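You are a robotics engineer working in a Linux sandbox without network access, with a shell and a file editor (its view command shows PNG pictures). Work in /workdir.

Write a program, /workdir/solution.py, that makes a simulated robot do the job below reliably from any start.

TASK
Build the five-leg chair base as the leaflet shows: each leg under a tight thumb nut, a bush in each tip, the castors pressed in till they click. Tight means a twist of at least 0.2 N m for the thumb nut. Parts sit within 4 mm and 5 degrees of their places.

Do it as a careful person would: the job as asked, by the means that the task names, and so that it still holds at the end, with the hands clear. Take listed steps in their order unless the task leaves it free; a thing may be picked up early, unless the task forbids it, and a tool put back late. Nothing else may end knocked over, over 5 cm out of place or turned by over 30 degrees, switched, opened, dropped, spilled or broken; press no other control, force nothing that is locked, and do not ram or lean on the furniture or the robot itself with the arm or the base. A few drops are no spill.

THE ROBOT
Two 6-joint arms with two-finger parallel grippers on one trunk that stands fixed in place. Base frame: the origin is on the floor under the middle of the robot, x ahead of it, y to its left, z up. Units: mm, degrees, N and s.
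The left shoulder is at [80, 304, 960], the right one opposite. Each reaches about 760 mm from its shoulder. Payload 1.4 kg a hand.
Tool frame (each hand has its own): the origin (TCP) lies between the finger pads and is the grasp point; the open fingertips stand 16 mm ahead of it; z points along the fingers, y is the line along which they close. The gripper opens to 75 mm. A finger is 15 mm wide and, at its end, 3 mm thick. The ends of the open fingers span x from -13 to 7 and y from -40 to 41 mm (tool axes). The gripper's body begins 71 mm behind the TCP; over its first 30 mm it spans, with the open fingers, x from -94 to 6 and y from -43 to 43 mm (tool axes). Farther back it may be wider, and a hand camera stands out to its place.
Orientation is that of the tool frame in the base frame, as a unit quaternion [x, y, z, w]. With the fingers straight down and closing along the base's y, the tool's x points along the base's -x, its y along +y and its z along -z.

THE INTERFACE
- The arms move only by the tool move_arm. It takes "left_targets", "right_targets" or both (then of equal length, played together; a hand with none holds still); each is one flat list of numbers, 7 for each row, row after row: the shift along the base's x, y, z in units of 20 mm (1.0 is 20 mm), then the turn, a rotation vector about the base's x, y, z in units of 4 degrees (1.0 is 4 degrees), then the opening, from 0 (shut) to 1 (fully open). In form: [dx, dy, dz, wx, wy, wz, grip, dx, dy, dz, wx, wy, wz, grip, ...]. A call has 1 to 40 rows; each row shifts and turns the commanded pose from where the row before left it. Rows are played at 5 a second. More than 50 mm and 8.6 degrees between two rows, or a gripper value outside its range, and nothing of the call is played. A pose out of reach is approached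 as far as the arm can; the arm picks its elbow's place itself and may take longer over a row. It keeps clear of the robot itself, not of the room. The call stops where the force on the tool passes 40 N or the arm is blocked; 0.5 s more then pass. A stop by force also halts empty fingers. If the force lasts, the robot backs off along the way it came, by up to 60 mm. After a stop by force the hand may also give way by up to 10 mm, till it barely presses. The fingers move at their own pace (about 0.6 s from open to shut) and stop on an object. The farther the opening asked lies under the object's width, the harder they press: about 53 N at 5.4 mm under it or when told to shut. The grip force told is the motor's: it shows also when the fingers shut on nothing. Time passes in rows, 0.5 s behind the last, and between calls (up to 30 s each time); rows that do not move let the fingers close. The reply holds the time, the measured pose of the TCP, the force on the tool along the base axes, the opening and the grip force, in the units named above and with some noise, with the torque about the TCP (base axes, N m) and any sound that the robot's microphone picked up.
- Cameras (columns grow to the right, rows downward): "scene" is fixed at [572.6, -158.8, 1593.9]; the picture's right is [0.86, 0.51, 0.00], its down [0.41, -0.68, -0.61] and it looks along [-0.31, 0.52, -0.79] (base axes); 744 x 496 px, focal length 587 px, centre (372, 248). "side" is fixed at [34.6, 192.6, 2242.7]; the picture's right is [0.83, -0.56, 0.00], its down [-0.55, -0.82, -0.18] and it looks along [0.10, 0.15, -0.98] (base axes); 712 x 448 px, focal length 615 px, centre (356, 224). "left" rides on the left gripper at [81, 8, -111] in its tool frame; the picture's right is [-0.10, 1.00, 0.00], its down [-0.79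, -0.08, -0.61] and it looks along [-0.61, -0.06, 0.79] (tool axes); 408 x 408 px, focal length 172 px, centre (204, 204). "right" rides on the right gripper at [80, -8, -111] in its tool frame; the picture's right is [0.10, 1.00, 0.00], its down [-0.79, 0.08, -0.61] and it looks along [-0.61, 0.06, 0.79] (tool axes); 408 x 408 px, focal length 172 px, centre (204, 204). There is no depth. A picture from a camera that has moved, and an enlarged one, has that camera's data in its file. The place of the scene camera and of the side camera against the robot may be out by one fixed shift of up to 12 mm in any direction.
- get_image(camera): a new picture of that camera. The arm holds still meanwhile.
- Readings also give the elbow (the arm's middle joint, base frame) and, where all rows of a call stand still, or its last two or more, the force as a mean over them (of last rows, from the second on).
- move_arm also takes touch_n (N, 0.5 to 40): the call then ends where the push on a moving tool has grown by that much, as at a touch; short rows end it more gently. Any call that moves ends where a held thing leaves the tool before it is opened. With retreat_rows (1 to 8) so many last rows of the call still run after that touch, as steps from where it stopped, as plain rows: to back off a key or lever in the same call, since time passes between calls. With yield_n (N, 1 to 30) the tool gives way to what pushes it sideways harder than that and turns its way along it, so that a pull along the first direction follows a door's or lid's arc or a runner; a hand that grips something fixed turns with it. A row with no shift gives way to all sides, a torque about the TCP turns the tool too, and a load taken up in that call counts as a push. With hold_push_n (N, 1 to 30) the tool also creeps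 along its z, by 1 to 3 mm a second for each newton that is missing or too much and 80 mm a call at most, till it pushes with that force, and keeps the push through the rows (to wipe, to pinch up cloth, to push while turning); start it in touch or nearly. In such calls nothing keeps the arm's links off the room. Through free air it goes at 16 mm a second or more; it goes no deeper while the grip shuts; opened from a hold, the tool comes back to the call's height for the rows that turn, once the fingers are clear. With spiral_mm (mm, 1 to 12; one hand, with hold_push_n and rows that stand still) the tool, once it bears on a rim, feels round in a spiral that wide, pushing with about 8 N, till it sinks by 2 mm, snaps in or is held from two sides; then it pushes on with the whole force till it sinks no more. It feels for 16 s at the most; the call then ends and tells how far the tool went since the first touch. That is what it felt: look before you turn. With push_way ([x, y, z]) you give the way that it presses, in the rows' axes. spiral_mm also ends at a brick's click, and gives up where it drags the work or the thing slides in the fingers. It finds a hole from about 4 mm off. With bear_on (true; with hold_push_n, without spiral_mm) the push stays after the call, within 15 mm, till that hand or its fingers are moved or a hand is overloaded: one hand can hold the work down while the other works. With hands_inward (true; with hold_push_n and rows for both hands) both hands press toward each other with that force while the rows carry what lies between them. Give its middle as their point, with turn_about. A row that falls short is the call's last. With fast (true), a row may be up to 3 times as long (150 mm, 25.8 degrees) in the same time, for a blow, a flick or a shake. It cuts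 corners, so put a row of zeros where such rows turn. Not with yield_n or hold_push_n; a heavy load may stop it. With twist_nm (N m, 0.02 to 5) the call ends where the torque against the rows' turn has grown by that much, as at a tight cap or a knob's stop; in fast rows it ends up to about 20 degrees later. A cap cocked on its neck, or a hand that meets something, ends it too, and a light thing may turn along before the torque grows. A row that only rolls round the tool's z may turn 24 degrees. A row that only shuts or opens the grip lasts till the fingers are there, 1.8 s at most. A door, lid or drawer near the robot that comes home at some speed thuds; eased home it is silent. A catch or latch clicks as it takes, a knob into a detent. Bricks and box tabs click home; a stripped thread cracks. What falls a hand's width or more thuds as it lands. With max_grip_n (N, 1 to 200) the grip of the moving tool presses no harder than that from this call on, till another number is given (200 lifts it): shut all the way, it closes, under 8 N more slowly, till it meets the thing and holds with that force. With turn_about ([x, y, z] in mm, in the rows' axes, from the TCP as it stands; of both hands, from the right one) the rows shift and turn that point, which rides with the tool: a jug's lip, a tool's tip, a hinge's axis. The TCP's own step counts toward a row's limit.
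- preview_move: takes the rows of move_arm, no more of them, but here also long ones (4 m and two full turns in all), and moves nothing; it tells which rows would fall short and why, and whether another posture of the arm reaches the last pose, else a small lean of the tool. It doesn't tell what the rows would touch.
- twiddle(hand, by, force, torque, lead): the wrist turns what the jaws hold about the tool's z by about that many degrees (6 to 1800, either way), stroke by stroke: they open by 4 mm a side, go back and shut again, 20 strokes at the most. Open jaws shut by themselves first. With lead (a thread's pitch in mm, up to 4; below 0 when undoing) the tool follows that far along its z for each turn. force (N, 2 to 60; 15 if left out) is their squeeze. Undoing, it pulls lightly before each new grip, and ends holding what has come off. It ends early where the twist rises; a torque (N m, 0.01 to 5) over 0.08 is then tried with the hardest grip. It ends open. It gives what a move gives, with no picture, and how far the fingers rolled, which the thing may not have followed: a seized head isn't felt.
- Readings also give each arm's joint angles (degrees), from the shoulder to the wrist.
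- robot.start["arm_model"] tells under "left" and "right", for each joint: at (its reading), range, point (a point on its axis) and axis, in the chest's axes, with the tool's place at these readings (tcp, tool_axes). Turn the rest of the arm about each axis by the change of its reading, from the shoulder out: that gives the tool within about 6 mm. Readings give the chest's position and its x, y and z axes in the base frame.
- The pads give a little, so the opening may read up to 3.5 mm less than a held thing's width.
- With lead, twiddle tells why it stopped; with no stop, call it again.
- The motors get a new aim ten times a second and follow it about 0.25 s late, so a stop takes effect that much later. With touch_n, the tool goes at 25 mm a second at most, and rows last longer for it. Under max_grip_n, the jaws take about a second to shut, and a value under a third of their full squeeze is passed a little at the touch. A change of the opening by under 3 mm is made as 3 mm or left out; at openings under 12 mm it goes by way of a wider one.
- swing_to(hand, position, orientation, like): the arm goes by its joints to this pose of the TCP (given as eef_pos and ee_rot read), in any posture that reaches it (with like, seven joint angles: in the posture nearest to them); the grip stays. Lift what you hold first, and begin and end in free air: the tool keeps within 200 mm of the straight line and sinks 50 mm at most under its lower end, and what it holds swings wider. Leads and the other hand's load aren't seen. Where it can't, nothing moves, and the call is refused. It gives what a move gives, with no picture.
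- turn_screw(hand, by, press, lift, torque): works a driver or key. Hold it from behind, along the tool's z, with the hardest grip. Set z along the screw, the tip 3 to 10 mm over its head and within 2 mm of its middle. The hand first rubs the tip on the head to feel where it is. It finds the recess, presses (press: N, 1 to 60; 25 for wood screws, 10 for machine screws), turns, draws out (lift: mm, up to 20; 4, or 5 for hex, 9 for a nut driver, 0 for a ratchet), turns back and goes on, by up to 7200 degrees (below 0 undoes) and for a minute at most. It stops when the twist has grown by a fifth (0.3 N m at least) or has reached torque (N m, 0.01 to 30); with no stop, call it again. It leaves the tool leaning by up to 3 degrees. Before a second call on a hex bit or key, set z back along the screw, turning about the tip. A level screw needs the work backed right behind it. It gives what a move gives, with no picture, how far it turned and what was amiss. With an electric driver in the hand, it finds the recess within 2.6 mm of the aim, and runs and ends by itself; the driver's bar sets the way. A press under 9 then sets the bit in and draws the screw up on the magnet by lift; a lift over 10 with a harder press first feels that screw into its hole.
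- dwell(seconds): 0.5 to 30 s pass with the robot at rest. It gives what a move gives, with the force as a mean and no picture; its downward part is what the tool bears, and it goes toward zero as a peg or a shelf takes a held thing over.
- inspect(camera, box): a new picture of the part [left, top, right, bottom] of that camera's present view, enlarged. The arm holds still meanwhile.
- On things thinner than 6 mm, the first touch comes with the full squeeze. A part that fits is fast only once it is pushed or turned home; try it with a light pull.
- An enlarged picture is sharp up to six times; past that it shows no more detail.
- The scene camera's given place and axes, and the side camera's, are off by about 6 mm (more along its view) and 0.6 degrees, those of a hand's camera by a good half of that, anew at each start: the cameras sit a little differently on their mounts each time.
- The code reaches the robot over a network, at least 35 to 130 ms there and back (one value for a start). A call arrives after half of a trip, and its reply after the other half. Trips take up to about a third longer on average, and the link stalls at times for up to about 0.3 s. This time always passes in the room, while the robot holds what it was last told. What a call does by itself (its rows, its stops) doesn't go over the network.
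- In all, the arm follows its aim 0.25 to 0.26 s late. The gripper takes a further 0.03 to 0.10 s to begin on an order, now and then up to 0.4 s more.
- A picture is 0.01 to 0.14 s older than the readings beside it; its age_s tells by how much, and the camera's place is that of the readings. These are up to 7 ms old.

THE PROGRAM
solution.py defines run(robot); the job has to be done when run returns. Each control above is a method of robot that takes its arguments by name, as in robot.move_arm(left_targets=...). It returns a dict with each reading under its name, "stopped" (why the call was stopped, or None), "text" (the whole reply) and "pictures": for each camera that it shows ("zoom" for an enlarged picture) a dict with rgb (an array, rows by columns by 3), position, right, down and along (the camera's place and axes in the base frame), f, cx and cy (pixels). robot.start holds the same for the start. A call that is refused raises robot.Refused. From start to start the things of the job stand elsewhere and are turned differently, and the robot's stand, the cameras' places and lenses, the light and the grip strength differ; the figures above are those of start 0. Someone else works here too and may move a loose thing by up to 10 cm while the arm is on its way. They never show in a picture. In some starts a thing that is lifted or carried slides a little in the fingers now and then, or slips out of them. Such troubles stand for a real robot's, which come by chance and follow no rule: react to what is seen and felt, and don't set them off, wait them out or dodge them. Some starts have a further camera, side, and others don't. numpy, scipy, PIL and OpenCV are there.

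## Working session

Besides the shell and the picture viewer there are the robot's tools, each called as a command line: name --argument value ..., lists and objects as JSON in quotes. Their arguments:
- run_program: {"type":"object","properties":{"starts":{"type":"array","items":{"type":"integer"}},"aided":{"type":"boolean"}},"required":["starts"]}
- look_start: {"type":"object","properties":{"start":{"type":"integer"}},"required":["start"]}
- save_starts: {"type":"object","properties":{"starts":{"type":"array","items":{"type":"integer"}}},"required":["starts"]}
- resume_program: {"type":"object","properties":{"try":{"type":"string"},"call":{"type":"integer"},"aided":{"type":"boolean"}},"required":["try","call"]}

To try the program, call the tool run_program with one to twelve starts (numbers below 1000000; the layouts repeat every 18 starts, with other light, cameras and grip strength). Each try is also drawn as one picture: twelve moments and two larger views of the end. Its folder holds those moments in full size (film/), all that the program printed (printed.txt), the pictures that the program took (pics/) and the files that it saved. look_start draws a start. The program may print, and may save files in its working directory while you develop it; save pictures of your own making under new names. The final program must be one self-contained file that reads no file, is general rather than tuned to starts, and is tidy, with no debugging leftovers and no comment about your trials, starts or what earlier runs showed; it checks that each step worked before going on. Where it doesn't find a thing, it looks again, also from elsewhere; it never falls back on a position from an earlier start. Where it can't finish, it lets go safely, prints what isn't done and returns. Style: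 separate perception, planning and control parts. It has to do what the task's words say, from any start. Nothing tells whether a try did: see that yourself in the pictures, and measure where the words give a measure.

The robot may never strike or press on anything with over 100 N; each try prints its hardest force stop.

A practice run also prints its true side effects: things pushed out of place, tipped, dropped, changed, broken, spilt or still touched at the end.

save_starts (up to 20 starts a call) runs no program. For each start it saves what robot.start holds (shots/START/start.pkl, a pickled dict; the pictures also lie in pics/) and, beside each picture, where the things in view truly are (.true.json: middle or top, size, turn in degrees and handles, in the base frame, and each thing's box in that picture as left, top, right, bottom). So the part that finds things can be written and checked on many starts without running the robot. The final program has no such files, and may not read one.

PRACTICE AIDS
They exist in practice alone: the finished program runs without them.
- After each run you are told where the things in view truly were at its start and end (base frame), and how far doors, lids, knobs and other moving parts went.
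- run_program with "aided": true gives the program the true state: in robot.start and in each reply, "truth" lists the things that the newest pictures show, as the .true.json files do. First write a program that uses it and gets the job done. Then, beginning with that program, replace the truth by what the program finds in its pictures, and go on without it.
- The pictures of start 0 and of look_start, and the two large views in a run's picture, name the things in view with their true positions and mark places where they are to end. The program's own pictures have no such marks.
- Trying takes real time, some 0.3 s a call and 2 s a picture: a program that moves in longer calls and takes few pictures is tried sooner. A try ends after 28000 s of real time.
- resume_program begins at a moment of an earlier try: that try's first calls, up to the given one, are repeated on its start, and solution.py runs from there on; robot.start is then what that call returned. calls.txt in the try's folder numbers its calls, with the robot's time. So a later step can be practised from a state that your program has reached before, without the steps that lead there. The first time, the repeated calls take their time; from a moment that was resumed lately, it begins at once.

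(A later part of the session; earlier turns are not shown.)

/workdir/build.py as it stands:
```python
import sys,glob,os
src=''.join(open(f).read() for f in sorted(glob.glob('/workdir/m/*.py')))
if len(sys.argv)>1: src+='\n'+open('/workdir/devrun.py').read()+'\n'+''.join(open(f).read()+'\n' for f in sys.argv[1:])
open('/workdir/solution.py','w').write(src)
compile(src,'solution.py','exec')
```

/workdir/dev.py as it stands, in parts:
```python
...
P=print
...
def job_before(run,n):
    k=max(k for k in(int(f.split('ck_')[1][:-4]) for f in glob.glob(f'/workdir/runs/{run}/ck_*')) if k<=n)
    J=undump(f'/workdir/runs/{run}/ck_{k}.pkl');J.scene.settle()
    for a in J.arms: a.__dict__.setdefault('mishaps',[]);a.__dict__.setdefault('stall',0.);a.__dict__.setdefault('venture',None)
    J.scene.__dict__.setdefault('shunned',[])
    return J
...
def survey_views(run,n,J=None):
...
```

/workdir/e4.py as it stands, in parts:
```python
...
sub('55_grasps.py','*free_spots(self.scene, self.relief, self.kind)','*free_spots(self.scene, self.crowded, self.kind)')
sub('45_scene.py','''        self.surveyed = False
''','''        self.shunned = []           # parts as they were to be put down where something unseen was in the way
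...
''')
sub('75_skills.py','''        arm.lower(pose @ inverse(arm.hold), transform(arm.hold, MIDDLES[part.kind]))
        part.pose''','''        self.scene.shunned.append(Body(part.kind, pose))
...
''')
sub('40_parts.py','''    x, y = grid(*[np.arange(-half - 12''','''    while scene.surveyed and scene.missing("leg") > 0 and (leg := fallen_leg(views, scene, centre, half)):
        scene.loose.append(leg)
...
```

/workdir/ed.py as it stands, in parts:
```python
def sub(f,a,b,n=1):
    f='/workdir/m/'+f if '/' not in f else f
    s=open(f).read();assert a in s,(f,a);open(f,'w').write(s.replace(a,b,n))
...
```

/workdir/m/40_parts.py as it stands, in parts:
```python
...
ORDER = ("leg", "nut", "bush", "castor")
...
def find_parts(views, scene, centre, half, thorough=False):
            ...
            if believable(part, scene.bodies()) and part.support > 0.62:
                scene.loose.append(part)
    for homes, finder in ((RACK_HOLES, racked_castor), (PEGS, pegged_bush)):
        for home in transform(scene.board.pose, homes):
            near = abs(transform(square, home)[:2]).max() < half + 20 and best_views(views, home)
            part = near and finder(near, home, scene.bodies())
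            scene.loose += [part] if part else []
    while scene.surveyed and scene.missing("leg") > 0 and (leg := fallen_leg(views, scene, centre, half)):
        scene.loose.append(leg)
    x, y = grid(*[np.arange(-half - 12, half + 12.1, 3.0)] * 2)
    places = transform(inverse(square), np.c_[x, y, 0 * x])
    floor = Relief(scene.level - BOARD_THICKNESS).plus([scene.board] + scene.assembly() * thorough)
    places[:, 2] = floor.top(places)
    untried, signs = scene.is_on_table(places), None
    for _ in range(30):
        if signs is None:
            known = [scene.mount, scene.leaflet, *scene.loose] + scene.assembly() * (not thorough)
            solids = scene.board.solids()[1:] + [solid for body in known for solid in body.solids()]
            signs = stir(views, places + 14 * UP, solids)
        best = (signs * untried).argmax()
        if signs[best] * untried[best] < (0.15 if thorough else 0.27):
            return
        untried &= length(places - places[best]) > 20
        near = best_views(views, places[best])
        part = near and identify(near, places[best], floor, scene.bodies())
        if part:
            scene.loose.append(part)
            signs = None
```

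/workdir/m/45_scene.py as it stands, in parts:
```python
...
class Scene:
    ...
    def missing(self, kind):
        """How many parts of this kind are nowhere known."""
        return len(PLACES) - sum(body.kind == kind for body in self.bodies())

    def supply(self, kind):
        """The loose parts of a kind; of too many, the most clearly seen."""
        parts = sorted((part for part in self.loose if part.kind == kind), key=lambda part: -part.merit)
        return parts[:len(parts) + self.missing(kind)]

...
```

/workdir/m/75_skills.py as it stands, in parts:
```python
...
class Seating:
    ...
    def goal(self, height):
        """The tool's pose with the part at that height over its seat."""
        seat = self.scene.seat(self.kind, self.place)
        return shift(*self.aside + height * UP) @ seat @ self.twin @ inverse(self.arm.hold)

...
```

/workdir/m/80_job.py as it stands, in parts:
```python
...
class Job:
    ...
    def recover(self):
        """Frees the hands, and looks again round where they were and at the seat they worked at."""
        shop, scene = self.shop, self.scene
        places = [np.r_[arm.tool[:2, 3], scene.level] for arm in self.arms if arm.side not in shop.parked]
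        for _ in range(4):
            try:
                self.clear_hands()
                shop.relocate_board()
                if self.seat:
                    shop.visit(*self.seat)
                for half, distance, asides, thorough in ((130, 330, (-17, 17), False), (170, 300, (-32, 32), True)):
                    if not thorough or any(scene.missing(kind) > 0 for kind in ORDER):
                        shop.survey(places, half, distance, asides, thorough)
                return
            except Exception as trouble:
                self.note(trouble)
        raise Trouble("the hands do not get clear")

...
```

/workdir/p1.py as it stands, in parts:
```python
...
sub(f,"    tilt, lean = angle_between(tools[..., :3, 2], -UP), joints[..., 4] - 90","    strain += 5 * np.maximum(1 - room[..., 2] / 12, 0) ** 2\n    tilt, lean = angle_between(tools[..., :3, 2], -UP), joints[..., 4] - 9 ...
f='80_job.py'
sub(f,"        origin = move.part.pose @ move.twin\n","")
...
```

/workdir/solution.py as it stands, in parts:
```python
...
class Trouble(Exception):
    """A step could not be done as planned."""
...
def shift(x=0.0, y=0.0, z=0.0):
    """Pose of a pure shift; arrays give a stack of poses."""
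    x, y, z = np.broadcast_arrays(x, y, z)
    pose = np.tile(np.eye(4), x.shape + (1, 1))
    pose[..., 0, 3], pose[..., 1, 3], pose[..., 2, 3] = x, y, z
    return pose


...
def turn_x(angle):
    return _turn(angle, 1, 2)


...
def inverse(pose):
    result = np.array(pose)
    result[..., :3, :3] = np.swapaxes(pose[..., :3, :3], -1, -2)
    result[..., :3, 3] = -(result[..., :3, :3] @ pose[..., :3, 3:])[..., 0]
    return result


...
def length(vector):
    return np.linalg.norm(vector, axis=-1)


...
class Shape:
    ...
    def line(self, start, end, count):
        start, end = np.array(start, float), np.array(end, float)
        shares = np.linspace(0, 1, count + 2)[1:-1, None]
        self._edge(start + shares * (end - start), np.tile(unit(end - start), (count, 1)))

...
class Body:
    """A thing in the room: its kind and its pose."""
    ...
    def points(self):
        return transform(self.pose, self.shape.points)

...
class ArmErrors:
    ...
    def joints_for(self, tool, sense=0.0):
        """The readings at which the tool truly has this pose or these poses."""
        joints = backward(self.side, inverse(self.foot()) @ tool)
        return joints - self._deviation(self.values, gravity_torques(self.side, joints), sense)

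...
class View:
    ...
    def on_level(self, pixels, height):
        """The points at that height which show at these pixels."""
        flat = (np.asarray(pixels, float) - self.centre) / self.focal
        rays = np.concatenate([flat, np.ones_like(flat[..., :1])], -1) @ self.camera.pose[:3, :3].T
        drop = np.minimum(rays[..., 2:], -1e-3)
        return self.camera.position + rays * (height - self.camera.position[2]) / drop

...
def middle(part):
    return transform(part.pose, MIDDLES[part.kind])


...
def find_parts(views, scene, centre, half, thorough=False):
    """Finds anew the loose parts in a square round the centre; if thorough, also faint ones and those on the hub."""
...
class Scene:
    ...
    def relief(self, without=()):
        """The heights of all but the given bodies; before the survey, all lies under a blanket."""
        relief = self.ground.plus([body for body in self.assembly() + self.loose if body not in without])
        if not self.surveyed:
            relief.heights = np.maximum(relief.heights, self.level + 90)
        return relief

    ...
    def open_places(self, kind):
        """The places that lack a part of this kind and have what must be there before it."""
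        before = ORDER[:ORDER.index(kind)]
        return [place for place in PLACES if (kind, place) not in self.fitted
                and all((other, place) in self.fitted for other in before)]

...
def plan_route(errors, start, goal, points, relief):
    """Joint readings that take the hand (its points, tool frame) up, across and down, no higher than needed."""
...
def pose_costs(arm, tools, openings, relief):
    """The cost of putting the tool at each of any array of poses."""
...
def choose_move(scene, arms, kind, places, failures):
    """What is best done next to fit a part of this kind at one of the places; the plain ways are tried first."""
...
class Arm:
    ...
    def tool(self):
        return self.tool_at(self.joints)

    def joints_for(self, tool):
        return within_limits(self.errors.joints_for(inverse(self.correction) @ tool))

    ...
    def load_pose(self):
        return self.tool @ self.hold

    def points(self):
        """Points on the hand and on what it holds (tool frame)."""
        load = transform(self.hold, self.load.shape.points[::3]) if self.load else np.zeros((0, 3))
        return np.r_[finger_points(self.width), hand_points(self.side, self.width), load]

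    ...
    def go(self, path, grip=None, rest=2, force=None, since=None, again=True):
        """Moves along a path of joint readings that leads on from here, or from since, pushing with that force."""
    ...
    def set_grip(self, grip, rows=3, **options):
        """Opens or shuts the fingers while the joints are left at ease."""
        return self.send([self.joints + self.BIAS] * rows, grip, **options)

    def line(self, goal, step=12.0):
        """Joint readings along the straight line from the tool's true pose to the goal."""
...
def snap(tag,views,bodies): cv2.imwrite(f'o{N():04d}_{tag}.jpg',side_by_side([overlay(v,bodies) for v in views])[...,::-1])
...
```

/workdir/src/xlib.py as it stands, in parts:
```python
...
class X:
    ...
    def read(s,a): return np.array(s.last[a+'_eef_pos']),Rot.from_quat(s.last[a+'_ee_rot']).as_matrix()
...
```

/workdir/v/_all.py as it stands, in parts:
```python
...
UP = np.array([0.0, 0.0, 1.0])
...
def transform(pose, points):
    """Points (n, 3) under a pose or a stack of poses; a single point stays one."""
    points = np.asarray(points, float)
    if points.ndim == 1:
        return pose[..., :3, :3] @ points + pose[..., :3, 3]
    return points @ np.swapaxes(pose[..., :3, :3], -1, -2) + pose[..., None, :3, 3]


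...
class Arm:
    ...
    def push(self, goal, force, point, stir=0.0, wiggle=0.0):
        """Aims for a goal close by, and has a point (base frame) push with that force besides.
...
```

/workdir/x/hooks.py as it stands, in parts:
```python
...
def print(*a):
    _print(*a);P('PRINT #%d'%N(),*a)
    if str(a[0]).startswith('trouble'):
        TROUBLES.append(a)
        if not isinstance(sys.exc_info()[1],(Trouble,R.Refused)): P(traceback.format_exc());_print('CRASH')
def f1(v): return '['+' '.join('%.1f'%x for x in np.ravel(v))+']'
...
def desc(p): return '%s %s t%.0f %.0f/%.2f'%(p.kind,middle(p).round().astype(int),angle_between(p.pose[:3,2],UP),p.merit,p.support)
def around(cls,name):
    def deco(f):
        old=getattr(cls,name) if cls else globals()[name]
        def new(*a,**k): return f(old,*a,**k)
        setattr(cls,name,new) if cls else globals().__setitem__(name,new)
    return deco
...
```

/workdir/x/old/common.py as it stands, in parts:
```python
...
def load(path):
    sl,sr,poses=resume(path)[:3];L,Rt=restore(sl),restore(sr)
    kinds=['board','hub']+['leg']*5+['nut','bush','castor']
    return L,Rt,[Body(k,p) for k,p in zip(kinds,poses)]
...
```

```bash
cd /workdir; python - <<'EOF'
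from ed import *
sub('40_parts.py','(0.15 if thorough else 0.27)','(0.15 if thorough and scene.lacks_parts() else 0.27)')
sub('45_scene.py','''    def supply(''','''    def lacks_parts(self):
        return any(self.missing(kind) > 0 for kind in ORDER)

    def supply(''')
sub('80_job.py','any(scene.missing(kind) > 0 for kind in ORDER)','scene.lacks_parts()')
EOF
for s in 85 86; do grep -B14 -A8 "bush does not sit" runs/051_start$s/out.txt | cut -c1-190; echo; done; grep -B44 "bush does not find" runs/051_start89/out.txt | grep -vE "held" | cut -c1-190 | head -24
```

```text
  lower #1020 [1.0 0.3 0.3]
  recheck #1025 True 0.99 [2.7 -11.1 -14.9 26.0 14.9 -1.0] 
CK 1025 t2386 cpu257
MOVE Pick bush [331  11 766] t77 73/0.99 c13 l t37 J5-13 J6-19 el131 op42
  recheck #1030 True 0.88 [-0.7 0.8 0.0 0.0 -0.0 0.7] 
  lower #1031 [1.2 -0.4 -0.2]
  grasp w22.8/24.1 [0.4 0.0 -0.9 -0.0 0.1 -0.0]
  held #1035 0.91 [-1.7 0.0 1.5 0.0 0.2 0.0] tilt77
  dest 3 [596. 136. 786.] t0 l t40 J5-40 J6+99 el47
  held #1039 0.92 [0.3 -0.0 -0.4 0.1 0.1 0.0] tilt0
  seat #1039 3 corr [0.4 -1.3 0.3] off [1.0 -0.5 42.4] cam[-0.2 -0.2 0.3 0.1 -0.0 0.0] hub 0.84[-0.4 0.0 0.0 0.1] leg 0.72[0.3 -0.5 0.0 0.1]
  peck #1041 IN aside [0.0 0.0] at [0.6 -0.5 14.7] h 4.0 end [0.5 -0.8] Fz4 el48 [1.2 2.1 -0.2] [0.6 -0.5 0.7]
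  sink #1042 h3.2 [1.3 -0.6 -0.2 -0.0 0.1] Fz6
  occupant #1047 bush 3 0.94 NOT [0.5 -0.9 4.1 0.4 0.1 0.0] 
PRINT #1047 trouble: the bush does not sit at its place
  occupant #1057 bush 3 0.82 home [-0.3 -0.3 0.3 0.1 -0.2 -0.0] 
survey #1067 1 missing [0, 0, 0, 0] weak []
CK 1067 t2469 cpu263
MOVE Pick castor [ 411 -164  804] t9 128/0.81 c6 r t29 J5-24 J6-57 el120 op67
  recheck #1072 True 0.99 [-0.5 -0.2 0.1 -0.6 0.0 -0.0] 
  lower #1074 [2.5 -0.7 0.8] [0.0 0.1 -0.3]
  grasp w48.2/48.6 [0.2 0.0 0.2 -0.0 0.0 -0.0]
  held #1078 0.96 [-0.3 0.2 -0.5 -0.1 -0.3 -0.0] tilt8

  lower #1134 [0.2 -0.0 -0.0]
  recheck #1139 True 0.88 [-0.9 2.5 0.0 -0.0 -0.0 3.4] 
CK 1139 t2557 cpu554
MOVE Pick bush [386 -36 760] t77 95/0.88 c12 l t47 J5-46 J6-102 el70 op42
  recheck #1142 True 0.91 [1.1 1.7 0.0 0.0 0.0 -1.2] 
  lower #1143 [0.3 1.1 -1.0]
  grasp w22.8/24.1 [-1.6 0.0 1.5 0.0 -0.4 -0.0]
  held #1147 0.91 [-0.5 -0.0 -0.7 -0.2 0.5 0.2] tilt77
  dest 1 [608. 140. 779.] t0 l t30 J5-26 J6+115 el67
  held #1151 0.94 [0.4 -0.0 -0.0 0.1 0.9 -0.1] tilt1
  seat #1151 1 corr [-1.0 -0.5 0.1] off [-1.3 1.1 42.1] cam[-0.1 -0.1 0.1 0.0 -0.0 0.0] hub 0.93[0.1 -0.0 0.0 0.1] leg 0.96[-0.1 -0.2 0.0 0.2]
  peck #1153 IN aside [0.0 0.0] at [-0.0 0.3 13.9] h 5.5 end [0.4 0.2] Fz4 el65 [-0.8 1.3 -1.6] [-0.0 0.3 -0.1]
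  sink #1155 h2.3 [-0.6 -0.4 -0.3 0.2 0.1] Fz7
  occupant #1160 bush 1 0.93 NOT [1.5 -1.2 2.6 1.1 1.4 -0.0] 
PRINT #1160 trouble: the bush does not sit at its place
  occupant #1170 bush 1 0.89 home [0.2 -0.2 0.4 0.2 0.2 0.0] 
survey #1180 1 missing [0, 0, 0, 0] weak []
CK 1180 t2632 cpu560
MOVE Pick castor [ 343 -171  803] t3 118/0.76 c16 r t3 J5-2 J6+21 el110 op67
  recheck #1185 True 0.94 [-0.5 -0.4 0.9 0.2 0.2 -0.1] 
  lower #1186 [0.1 0.2 -0.5]
  grasp w48.2/48.6 [0.1 0.0 0.0 0.0 -0.1 0.0]
  held #1190 0.92 [0.6 0.2 -0.4 -0.1 -0.1 0.4] tilt3

  sink #763 h2.2 [-0.5 0.3 0.4 0.0 0.1] Fz5
  occupant #768 bush 3 0.89 home [-0.2 -0.1 0.8 -0.1 -0.3 -0.0] 
CK 768 t1798 cpu176
MOVE Pick bush [545 -49 767] t0 68/0.65 c3 r t20 J5-12 J6-35 el49 op42
  recheck #773 False 0.65 [0.2 1.1 0.0 0.0 0.0 0.0] 
PRINT #773 trouble: the bush is not where it was
survey #788 1 missing [0, 0, 0, 0] weak []
CK 788 t1836 cpu185
MOVE Pick bush [546 -49 767] t0 82/0.70 c4 r t20 J5+8 J6+24 el51 op42
  recheck #791 True 0.81 [0.1 0.0 0.0 0.0 0.0 0.0] 
  lower #792 [0.6 -0.3 -1.7]
  grasp w22.1/24.1 [-0.3 0.0 -2.3 0.0 -0.1 0.0]
  dest 2 [242. 206. 780.] t0 r t20 J5+0 J6+2 el59
  seat #800 2 corr [-0.6 -1.1 0.1] off [0.2 -4.2 40.1] cam[0.0 -0.2 0.1 -0.1 -0.0 -0.0] hub 0.59[0.5 -0.1 0.0 -0.0] leg 0.84[0.3 -0.7 0.0 -0.4]
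  seat #803 2 corr [-0.4 -0.8 -0.5] off [-0.5 -1.0 39.6] cam[0.1 0.3 -0.5 -0.0 -0.1 -0.0] hub 0.66[-0.1 -0.2 0.0 -0.0] leg 0.79[0.3 -1.2 0.0 -0.5]
  peck #805 -- aside [0.0 0.0] at [0.3 1.7 18.4] h 18.0 end [0.2 1.8] Fz6 el56 [0.1 -1.3 -2.3] [-0.5 -0.6 -2.7] [0.3 1.7 4.4]
  peck #807 -- aside [0.0 -0.5] at [0.1 -0.6 17.6] h 16.6 end [-0.2 -1.3] Fz7 el57 [0.1 -0.1 3.6]
  seat #810 2 corr [-0.5 -1.2 -0.7] off [0.6 0.9 46.3] cam[0.0 0.2 -0.7 0.0 -0.1 0.1] hub 0.64[-0.3 0.1 0.0 0.1] leg 0.86[0.3 -0.9 0.0 -0.4]
  peck #812 -- aside [-0.5 -0.5] at [-0.7 -2.1 13.6] h 13.4 end [-0.7 -1.9] Fz7 el57 [0.3 0.8 3.9] [-0.2 -1.6 -0.4]
  peck #815 -- aside [0.0 0.5] at [-0.4 -1.3 16.8] h 13.6 13.3 end [-0.5 -1.0] Fz9 el56 [-0.4 -1.8 2.8]
  seat #818 2 corr [-0.5 -1.3 -0.6] off [0.0 2.0 44.2] cam[0.1 0.2 -0.6 0.0 -0.1 0.0] hub 0.66[-0.2 -0.1 0.0 0.0] leg 0.82[0.4 -1.1 0.0 -0.5]
  peck #820 -- aside [0.5 0.5] at [-0.6 1.1 18.7] h 18.4 end [-0.6 1.3] Fz10 el55 [0.2 2.2 2.2] [-1.1 0.6 4.7]
  peck #822 -- aside [1.5 0.5] at [0.7 -0.4 18.3] h 16.9 end [-0.2 -1.0] Fz6 el55 [-0.8 -0.9 4.3]
  seat #825 2 corr [-0.6 -1.0 -0.8] off [1.9 1.1 42.9] cam[-0.1 0.3 -0.8 0.0 -0.1 0.0] hub 0.67[-0.4 -0.0 0.0 0.0] leg 0.85[0.3 -1.1 0.0 -0.5]
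```

```bash
cd /workdir; cat > x/drop.py <<'EOF'
DROPS=collections.Counter();RNG=[]
@around(Workshop,'_drive')
def _(old,W,arm,tool,grip,rest):
    kind=arm.load and arm.load.kind
    if not RNG: RNG.append(np.random.default_rng(int(os.getcwd().split('start')[1])))
    rng=RNG[0];names=[sys._getframe(k).f_code.co_name for k in range(1,5)]
    done=sum(k==kind for k,_ in W.scene.fitted) if W.scene else 0
    if kind and 'enter' in names and DROPS[kind]<done+1+(kind=='leg'):
        DROPS[kind]+=1
        arm.correction,arm.aim,arm.venture=np.eye(4),np.zeros(3),None
        path=plan_route(arm.errors,arm.joints,arm.joints_for(tool),arm.points(),W.scene.relief())
        k=max(int(len(path)*rng.uniform(.45,.95)),1)
        arm.go(path[:k],None,0)
        if kind=='leg' and DROPS[kind]==1:
            for s in rng.permutation([-1,1]):
                T=shift(z=15)@arm.load_pose@turn_x(58*s)@inverse(arm.hold)
                if np.isfinite(pose_costs(arm,T[None],arm.width,W.scene.relief())[0]):
                    arm.go(arm.line(T));arm.set_grip(arm.width+30);arm.go(arm.line(arm.tool@shift(z=-35)));break
            else: arm.set_grip(arm.width+14)
        else: arm.go(path[k:k+3] if k<len(path) else path[-1:],arm.width+14)
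        P('DROP',kind,f1(middle(Body(kind,arm.load_pose))));arm.load=None
        raise Trouble('test drop of a '+kind)
    return old(W,arm,tool,grip,rest)
EOF
cat > x/o.py <<'EOF'
TMAX=2700;TRMAX=20;ONLY=(0,4)
EOF
cat >> x/hooks.py <<'EOF'
@around(None,'find_parts')
def _(old,views,scene,centre,half,thorough=False):
    b=list(scene.loose);t=time.process_time();old(views,scene,centre,half,thorough)
    if scene.surveyed:
        new=[p for p in scene.loose if not any(q.kind==p.kind and length(middle(q)-middle(p))<6 for q in b)]
        P('  find',f1(centre[:2]),thorough,'cpu%.0f'%(time.process_time()-t),[desc(p) for p in new])
        if SNAP and len(views)<9: snap('find',views,scene.loose)
EOF
python build.py x/hooks.py x/drop.py x/o.py; python - <<'EOF'
import re
s=open('/workdir/solution.py').read()
print([l for l in ''.join(open(f).read() for f in sorted(__import__('glob').glob('/workdir/m/*.py'))).split('\n') if len(l)>120])
EOF
cat > t56.py <<'EOF'
from dev import *
J,V=survey_views('051_start78',240,job_before('051_start78',240));S=J.scene
S.loose=[p for p in S.loose if middle(p)[1]<300 or p.kind=='leg']
find_parts(V,S,V[0].on_level(V[0].size/2,S.level),170,True)
print([(p.kind,middle(p).round()) for p in S.loose if middle(p)[1]>200])
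m=choose_move(S,J.arms,'leg',S.open_places('leg'));print(m.part.position,m.cost,m.planner.places[:3])
EOF
time python t56.py; rm -rf m_052; cp -r m m_052; free -m; df -h /workdir | tail -1
```

```text
['            self.arm.push(self.goal(max(now - 5, height - 1.5)), -(force + catches) * UP, transform(self.arm.tool, self.tip),']
[('leg', array([607., 585., 755.])), ('leg', array([543., 584., 755.])), ('leg', array([457., 534., 770.])), ('bush', array([464., 347., 786.]))]
[456.51 531.85 758.92] 0.3102885930847516 []
               total        used        free      shared  buff/cache   available
Mem:            3984         343        3367          13         525        3641
Swap:              0           0           0
/dev/vda        252G  5.4G   76G   7% /
real	0m28.012s
user	0m28.610s
sys	0m0.376s
```

```bash
cd /workdir; python - <<'EOF'
from ed import *
sub('40_parts.py','(0.15 if thorough and scene.lacks_parts() else 0.27)','(0.15 if thorough else 0.27)')
sub('40_parts.py','''        scene.loose.append(leg)
    x, y''','''        scene.loose.append(leg)
    for closely in (False, True):
        if not closely or thorough and scene.lacks_parts():
            find_unknown_parts(views, scene, square, half, closely)


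def find_unknown_parts(views, scene, square, half, thorough):
    """Looks for parts wherever the views show a stir in a square, which is given as the way into its frame."""
    x, y''')
sub('40_parts.py','''        if signs[best] * untried[best] < (0.15 if thorough else 0.27):''','''        if signs[best] * untried[best] < (0.15 if thorough else 0.27) or thorough and not scene.lacks_parts():''')
sub('40_parts.py','''        if part:
            scene.loose.append(part)
            signs = None''','''        if part and (not thorough or scene.missing(part.kind) > 0):
            scene.loose.append(part)
            signs = None''')
sub('75_skills.py','''            self.arm.push(self.goal(max(now - 5, height - 1.5)), -(force + catches) * UP, transform(self.arm.tool, self.tip),
                          stir, wiggle)''','''            self.arm.push(self.goal(max(now - 5, height - 1.5)), -(force + catches) * UP,
                          transform(self.arm.tool, self.tip), stir, wiggle)''')
EOF
time python t56.py; python build.py x/hooks.py x/drop.py x/o.py; rm -rf m_052; cp -r m m_052
```

```text
[('leg', array([607., 585., 755.])), ('leg', array([543., 584., 755.])), ('leg', array([457., 534., 770.]))]
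[456.51 531.85 758.92] 0.3102885930847516 []
real	0m6.918s
user	0m7.513s
sys	0m0.351s
```

```bash
cd /workdir && cat x/o.py && ls && wc -l m/* solution.py && tail -5 solution.py
```

```text
TMAX=2700;TRMAX=20;ONLY=(0,4)
build.py
cmd.py
cs.py
dev.py
devrun.py
e1.py
e2.py
e3.py
e4.py
ed.py
exp1.py
exp2.py
exp3.py
exp4.py
fit1.pkl
fit1.py
fit2.pkl
fit2.py
fit3.py
fit4.py
fit5.py
fit6.py
im.py
jl.py
kinfit.py
last.sh
m
m_033
m_034
m_044
m_051
m_052
mon.sh
mont.py
p1.py
p2.py
pics
plot.py
rt.py
runs
shots
show.py
solution.py
src
st.py
start0
t1.py
t10.py
t11.py
t12.py
t13.py
t14.py
t15.py
t16.py
t17.py
t18.py
t19.py
t2.py
t20.py
t21.py
t22.py
t23.py
t24.py
t25.py
t26.py
t27.py
t28.py
t29.py
t3.py
t30.py
t31.py
t32.py
t33.py
t34.py
t35.py
t36.py
t37.py
t38.py
t39.py
t4.py
t40.py
t41.py
t42.py
t43.py
t44.py
t45.py
t46.py
t47.py
t48.py
t49.py
t5.py
t50.py
t51.py
t52.py
t53.py
t54.py
t55.py
t56.py
t6.py
t7.py
t8.py
t9.py
tab.py
tr.py
v
x
    21 m/00_head.py
   104 m/10_geometry.py
   402 m/20_models.py
    68 m/25_errors.py
   344 m/30_vision.py
    64 m/35_search.py
   369 m/40_parts.py
   155 m/45_scene.py
    88 m/50_space.py
   418 m/55_grasps.py
   237 m/60_control.py
   310 m/70_looking.py
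   374 m/75_skills.py
   151 m/80_job.py
  3358 solution.py
  6463 total
        raise Trouble('test drop of a '+kind)
    return old(W,arm,tool,grip,rest)

TMAX=2700;TRMAX=20;ONLY=(0,4)
```

```bash
cd /workdir && cat x/drop.py && cat x/hooks.py && cat build.py
```

```text
DROPS=collections.Counter();RNG=[]
@around(Workshop,'_drive')
def _(old,W,arm,tool,grip,rest):
    kind=arm.load and arm.load.kind
    if not RNG: RNG.append(np.random.default_rng(int(os.getcwd().split('start')[1])))
    rng=RNG[0];names=[sys._getframe(k).f_code.co_name for k in range(1,5)]
    done=sum(k==kind for k,_ in W.scene.fitted) if W.scene else 0
    if kind and 'enter' in names and DROPS[kind]<done+1+(kind=='leg'):
        DROPS[kind]+=1
        arm.correction,arm.aim,arm.venture=np.eye(4),np.zeros(3),None
        path=plan_route(arm.errors,arm.joints,arm.joints_for(tool),arm.points(),W.scene.relief())
        k=max(int(len(path)*rng.uniform(.45,.95)),1)
        arm.go(path[:k],None,0)
        if kind=='leg' and DROPS[kind]==1:
            for s in rng.permutation([-1,1]):
                T=shift(z=15)@arm.load_pose@turn_x(58*s)@inverse(arm.hold)
                if np.isfinite(pose_costs(arm,T[None],arm.width,W.scene.relief())[0]):
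                    arm.go(arm.line(T));arm.set_grip(arm.width+30);arm.go(arm.line(arm.tool@shift(z=-35)));break
            else: arm.set_grip(arm.width+14)
        else: arm.go(path[k:k+3] if k<len(path) else path[-1:],arm.width+14)
        P('DROP',kind,f1(middle(Body(kind,arm.load_pose))));arm.load=None
        raise Trouble('test drop of a '+kind)
    return old(W,arm,tool,grip,rest)
_print=print
class Cap(BaseException): pass
TROUBLES=[]
def print(*a):
    _print(*a);P('PRINT #%d'%N(),*a)
    if str(a[0]).startswith('trouble'):
        TROUBLES.append(a)
        if not isinstance(sys.exc_info()[1],(Trouble,R.Refused)): P(traceback.format_exc());_print('CRASH')
def f1(v): return '['+' '.join('%.1f'%x for x in np.ravel(v))+']'
def gd(arm,T):
    q=arm.errors.joints_for(T);return '%s t%.0f J5%+.0f J6%+.0f el%.0f'%(arm.side[0],angle_between(T[:3,2],-UP),q[4]-90,q[5],q[2])
def desc(p): return '%s %s t%.0f %.0f/%.2f'%(p.kind,middle(p).round().astype(int),angle_between(p.pose[:3,2],UP),p.merit,p.support)
def around(cls,name):
    def deco(f):
        old=getattr(cls,name) if cls else globals()[name]
        def new(*a,**k): return f(old,*a,**k)
        setattr(cls,name,new) if cls else globals().__setitem__(name,new)
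    return deco
@around(None,'choose_move')
def _(old,scene,arms,kind,places):
    checkpoint(JOB)
    if R.last['time_s']-R.start['time_s']>TMAX or len(TROUBLES)>=TRMAX: raise Cap()
    m=old(scene,arms,kind,places)
    P('MOVE',type(m).__name__,*([desc(m.part),'c%.0f'%getattr(m,'cost',0),gd(m.arm,m.tools[0]),'op%.0f'%m.opening] if m else []));return m
@after(Workshop,'survey')
def _(r,W,c,*a,**k):
    S=W.scene;P('survey #%d'%N(),len(c),'missing',[S.missing(k) for k in ORDER],'weak',[desc(p) for p in S.loose if p.support<.68])
    if HARD and not hasattr(S,'skip'):
        S.skip=[]
        for kind in ORDER:
            parts=S.supply(kind);pl=Planner(S,list(W.arms.values()),kind,[],False) if 0 else None
            def hard(p):
                d=min(length((middle(p)-shoulder(s))[:2]) for s in MIRROR)
                odd=0 if kind=='leg' and p.pose[2,2]>.9 else 150*(angle_between(p.pose[:3,2],UP)>(60 if kind=='castor' else 20))
                return d+odd+300*(d>640)
            S.skip+=sorted(parts,key=hard)[:max(len(parts)-len(ONLY),0)]
@around(Scene,'supply')
def _(old,S,kind):
    parts=old(S,kind)
    if sys._getframe(2).f_code.co_name!='choose_move': return parts
    return [p for p in parts if p not in getattr(S,'skip',())] or parts
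@around(Workshop,'register')
def _(old,W,arm,views,free=None,*a,**k):
    b={x:x.pose for x in(free or{})};t=arm.tool;fit=old(W,arm,views,free,*a,**k)
    LAST[:]=[views,'cam%s '%f1(difference(arm.tool,t))+' '.join('%s %.2f%s'%(x.kind,fit.support(x),f1(difference(x.pose,p)[[0,1,2,5]])) for x,p in b.items())]
    return fit
@after(Workshop,'observe')
def _(views,W,arm,*a,**k):
    if SNAP: snap('obs',views,W.scene.bodies())
@around(Workshop,'_fit_bearers')
def _(old,W,arm,views,kind,place,screens):
    t=arm.tool;fit=old(W,arm,views,kind,place,screens)
    if arm.load:
        if SNAP: snap('seat',views,W.scene.bodies()+[Body(kind,arm.load_pose)])
        P('  seat #%d'%N(),place,'corr',f1(difference(arm.tool,t)[:3]),'off',f1(W.scene.offset(kind,place,arm.load_pose)),LAST[1])
    return fit
@after(Scene,'move_board')
def _(r,S,pose): P('BOARD MOVED',f1(pose[:3,3]))
LAST=[]
@around(Workshop,'recheck')
def _(old,W,arm,part):
    p=part.pose;r=old(W,arm,part);P('  recheck #%d'%N(),r,'%.2f'%part.support,f1(difference(part.pose,p)),LAST[1] if VERB else '');return r
@around(None,'held_part')
def _(old,views,kind,tool,holds,screens):
    p=old(views,kind,tool,holds,screens)
    if SNAP: snap('held',views,[p]+screens)
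    P('  held #%d %.2f'%(N(),p.support),f1(difference(inverse(tool)@p.pose,holds[0])),'tilt%.0f'%angle_between(p.pose[:3,2],UP));return p
@around(None,'occupant')
def _(old,views,scene,kind,place):
    p=old(views,scene,kind,place)
    if SNAP: snap('occ',views,[p]+scene.bodies())
    P('  occupant #%d'%N(),kind,place,'%.2f'%p.support,'home' if scene.is_home(kind,place,p.pose) else 'NOT',f1(np.r_[scene.offset(kind,place,p.pose),difference(p.pose,scene.seat(kind,place))[3:]]),LAST[1] if VERB else '');return p
MISS=[]
@after(Arm,'approach')
def _(r,arm,*a,**k): MISS.append(f1(r))
def misses(): s=' '.join(MISS);MISS.clear();return s
@around(Arm,'lower')
def _(old,arm,*a):
    MISS.clear()
    try: return old(arm,*a)
    finally: P('  lower #%d'%N(),misses())
@after(Handler,'grasp')
def _(r,F,pick): P('  grasp','w%.1f/%.1f'%(pick.arm.width,pick.width),*([f1(difference(pick.arm.hold,pick.hold))] if r else['replan']))
@after(Planner,'destination')
def _(r,pl,arm,*a): P('  dest',r[0],*([r[1][:3,3].round(),'t%.0f'%angle_between(r[1][:3,2],UP),gd(arm,r[1]@inverse(arm.hold))] if r[1] is not None else []))
HS=[]
@after(Arm,'go_on')
def _(r,arm): HS.append(arm.tool@arm.hold if arm.hold is not None else None)
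@around(Seating,'_gives_way')
def _(old,F):
    HS.clear();o=F.offset();r=old(F)
    P('  peck #%d'%N(),'IN' if r else '--','aside',f1(F.aside[:2]),'at',f1(o),'h',*['%.1f'%F.scene.offset(F.kind,F.place,h)[2] for h in HS],'end',f1(F.offset()[:2]),'Fz%.0f el%.0f'%(F.arm.force[2],F.arm.joints[2]),misses());return r
@after(Seating,'_sink')
def _(r,F,h,force,stirs): P('  sink #%d h%.1f'%(N(),r),f1(np.r_[F.offset()[:2],difference(F.arm.tool,F.goal(0))[3:]]),'Fz%.0f'%F.arm.force[2])
@around(Handler,'drag')
def _(old,F,d):
    p=d.part.pose;MISS.clear()
    try: old(F,d)
    finally: P('  drag plan',f1(d.tools[-1,:2,3]-d.tools[0,:2,3]),'went',f1(difference(d.part.pose,p)),misses())
TW=[]
@after(Screwing,'_stroke')
def _(r,F,*a): TW.append('%.2f'%F.arm.moment[2])
@around(Screwing,'_tighten')
def _(old,F):
    P('  strokes',*TW);TW.clear();n=len(R.log);s=F.arm.side
    try: old(F)
    finally: P('  tighten',*['%.2f/%.0f'%(r[s+'_moment'][2],r[s+'_joint angles'][6]) for _,_,r in R.log[n+2:] if 'left_moment' in r])
@around(Seating,'_press')
def _(old,F):
    n=len(R.log);s=F.arm.side
    try: return old(F)
    finally: P('  press',f1(F.offset()),*['%.0f/%.1f'%(r[s+'_contact_force'][2],r[s+'_eef_pos'][2]) for _,_,r in R.log[n:] if 'left_moment' in r])
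@around(Handler,'shift_hub')
def _(old,F,arm,way):
    n=len(R.log);h=F.scene.hub.pose;checkpoint(JOB)
    try: old(F,arm,way)
    finally: P('hub',f1(way),f1(difference(F.scene.hub.pose,h)),*['%.0f,%.0f/%.0f,%.0f'%(length(r['left_contact_force'][:2]),r['left_contact_force'][2],r['left_eef_pos'][0],r['left_eef_pos'][2]) for _,_,r in R.log[n:] if r.get('left_finger_force',0)>20])
def truths(W):
    T={}
    if 'truth' not in R.start: return
    for name,(lens,cam) in W.fixed.items():
        for k in range(5):
            box=lens.box_round(transform(inverse(cam.pose),transform(W.scene.hub.pose@turn_z(72*k),[110,0,40])),120)
            if box:
                for t in R.inspect(camera=name,box=box)['truth']: T[t['name'],tuple(t['centre'])]=t
    dump('truth.pkl',list(T.values()))
import sys
VERB=0;RESUME=None;ONLY=None;HARD=False;TMAX=5000;TRMAX=10;SNAP=True
@around(Scene,'open_places')
def _(old,S,kind):
    if not ONLY: return old(S,kind)
    if not hasattr(S,'only'):
        order=np.argsort([-length(transform(S.hub.pose@turn_z(72*k),[188,0,0])-shoulder('left')) for k in PLACES]);S.only=[order[k] for k in ONLY]
    return [p for p in old(S,kind) if p in S.only]
def main(R):
    global JOB,BASE
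    try:
        if RESUME:
            import glob
            BASE=RESUME[1];JOB=undump(glob.glob(f'/workdir/runs/{RESUME[0]}/ck_{RESUME[1]}.pkl')[0]);JOB.scene.settle()
            if not JOB.scene.fitted: JOB.place_hub(7)
            JOB.work()
        else:
            JOB=Job(R);JOB.do()
    except (Trouble,R.Refused) as t: print('gave up',t)
    except Cap: print('capped')
    JOB.finish();truths(JOB.shop)
@around(None,'find_parts')
def _(old,views,scene,centre,half,thorough=False):
    b=list(scene.loose);t=time.process_time();old(views,scene,centre,half,thorough)
    if scene.surveyed:
        new=[p for p in scene.loose if not any(q.kind==p.kind and length(middle(q)-middle(p))<6 for q in b)]
        P('  find',f1(centre[:2]),thorough,'cpu%.0f'%(time.process_time()-t),[desc(p) for p in new])
        if SNAP and len(views)<9: snap('find',views,scene.loose)
import sys,glob,os
src=''.join(open(f).read() for f in sorted(glob.glob('/workdir/m/*.py')))
if len(sys.argv)>1: src+='\n'+open('/workdir/devrun.py').read()+'\n'+''.join(open(f).read()+'\n' for f in sys.argv[1:])
open('/workdir/solution.py','w').write(src)
compile(src,'solution.py','exec')
```

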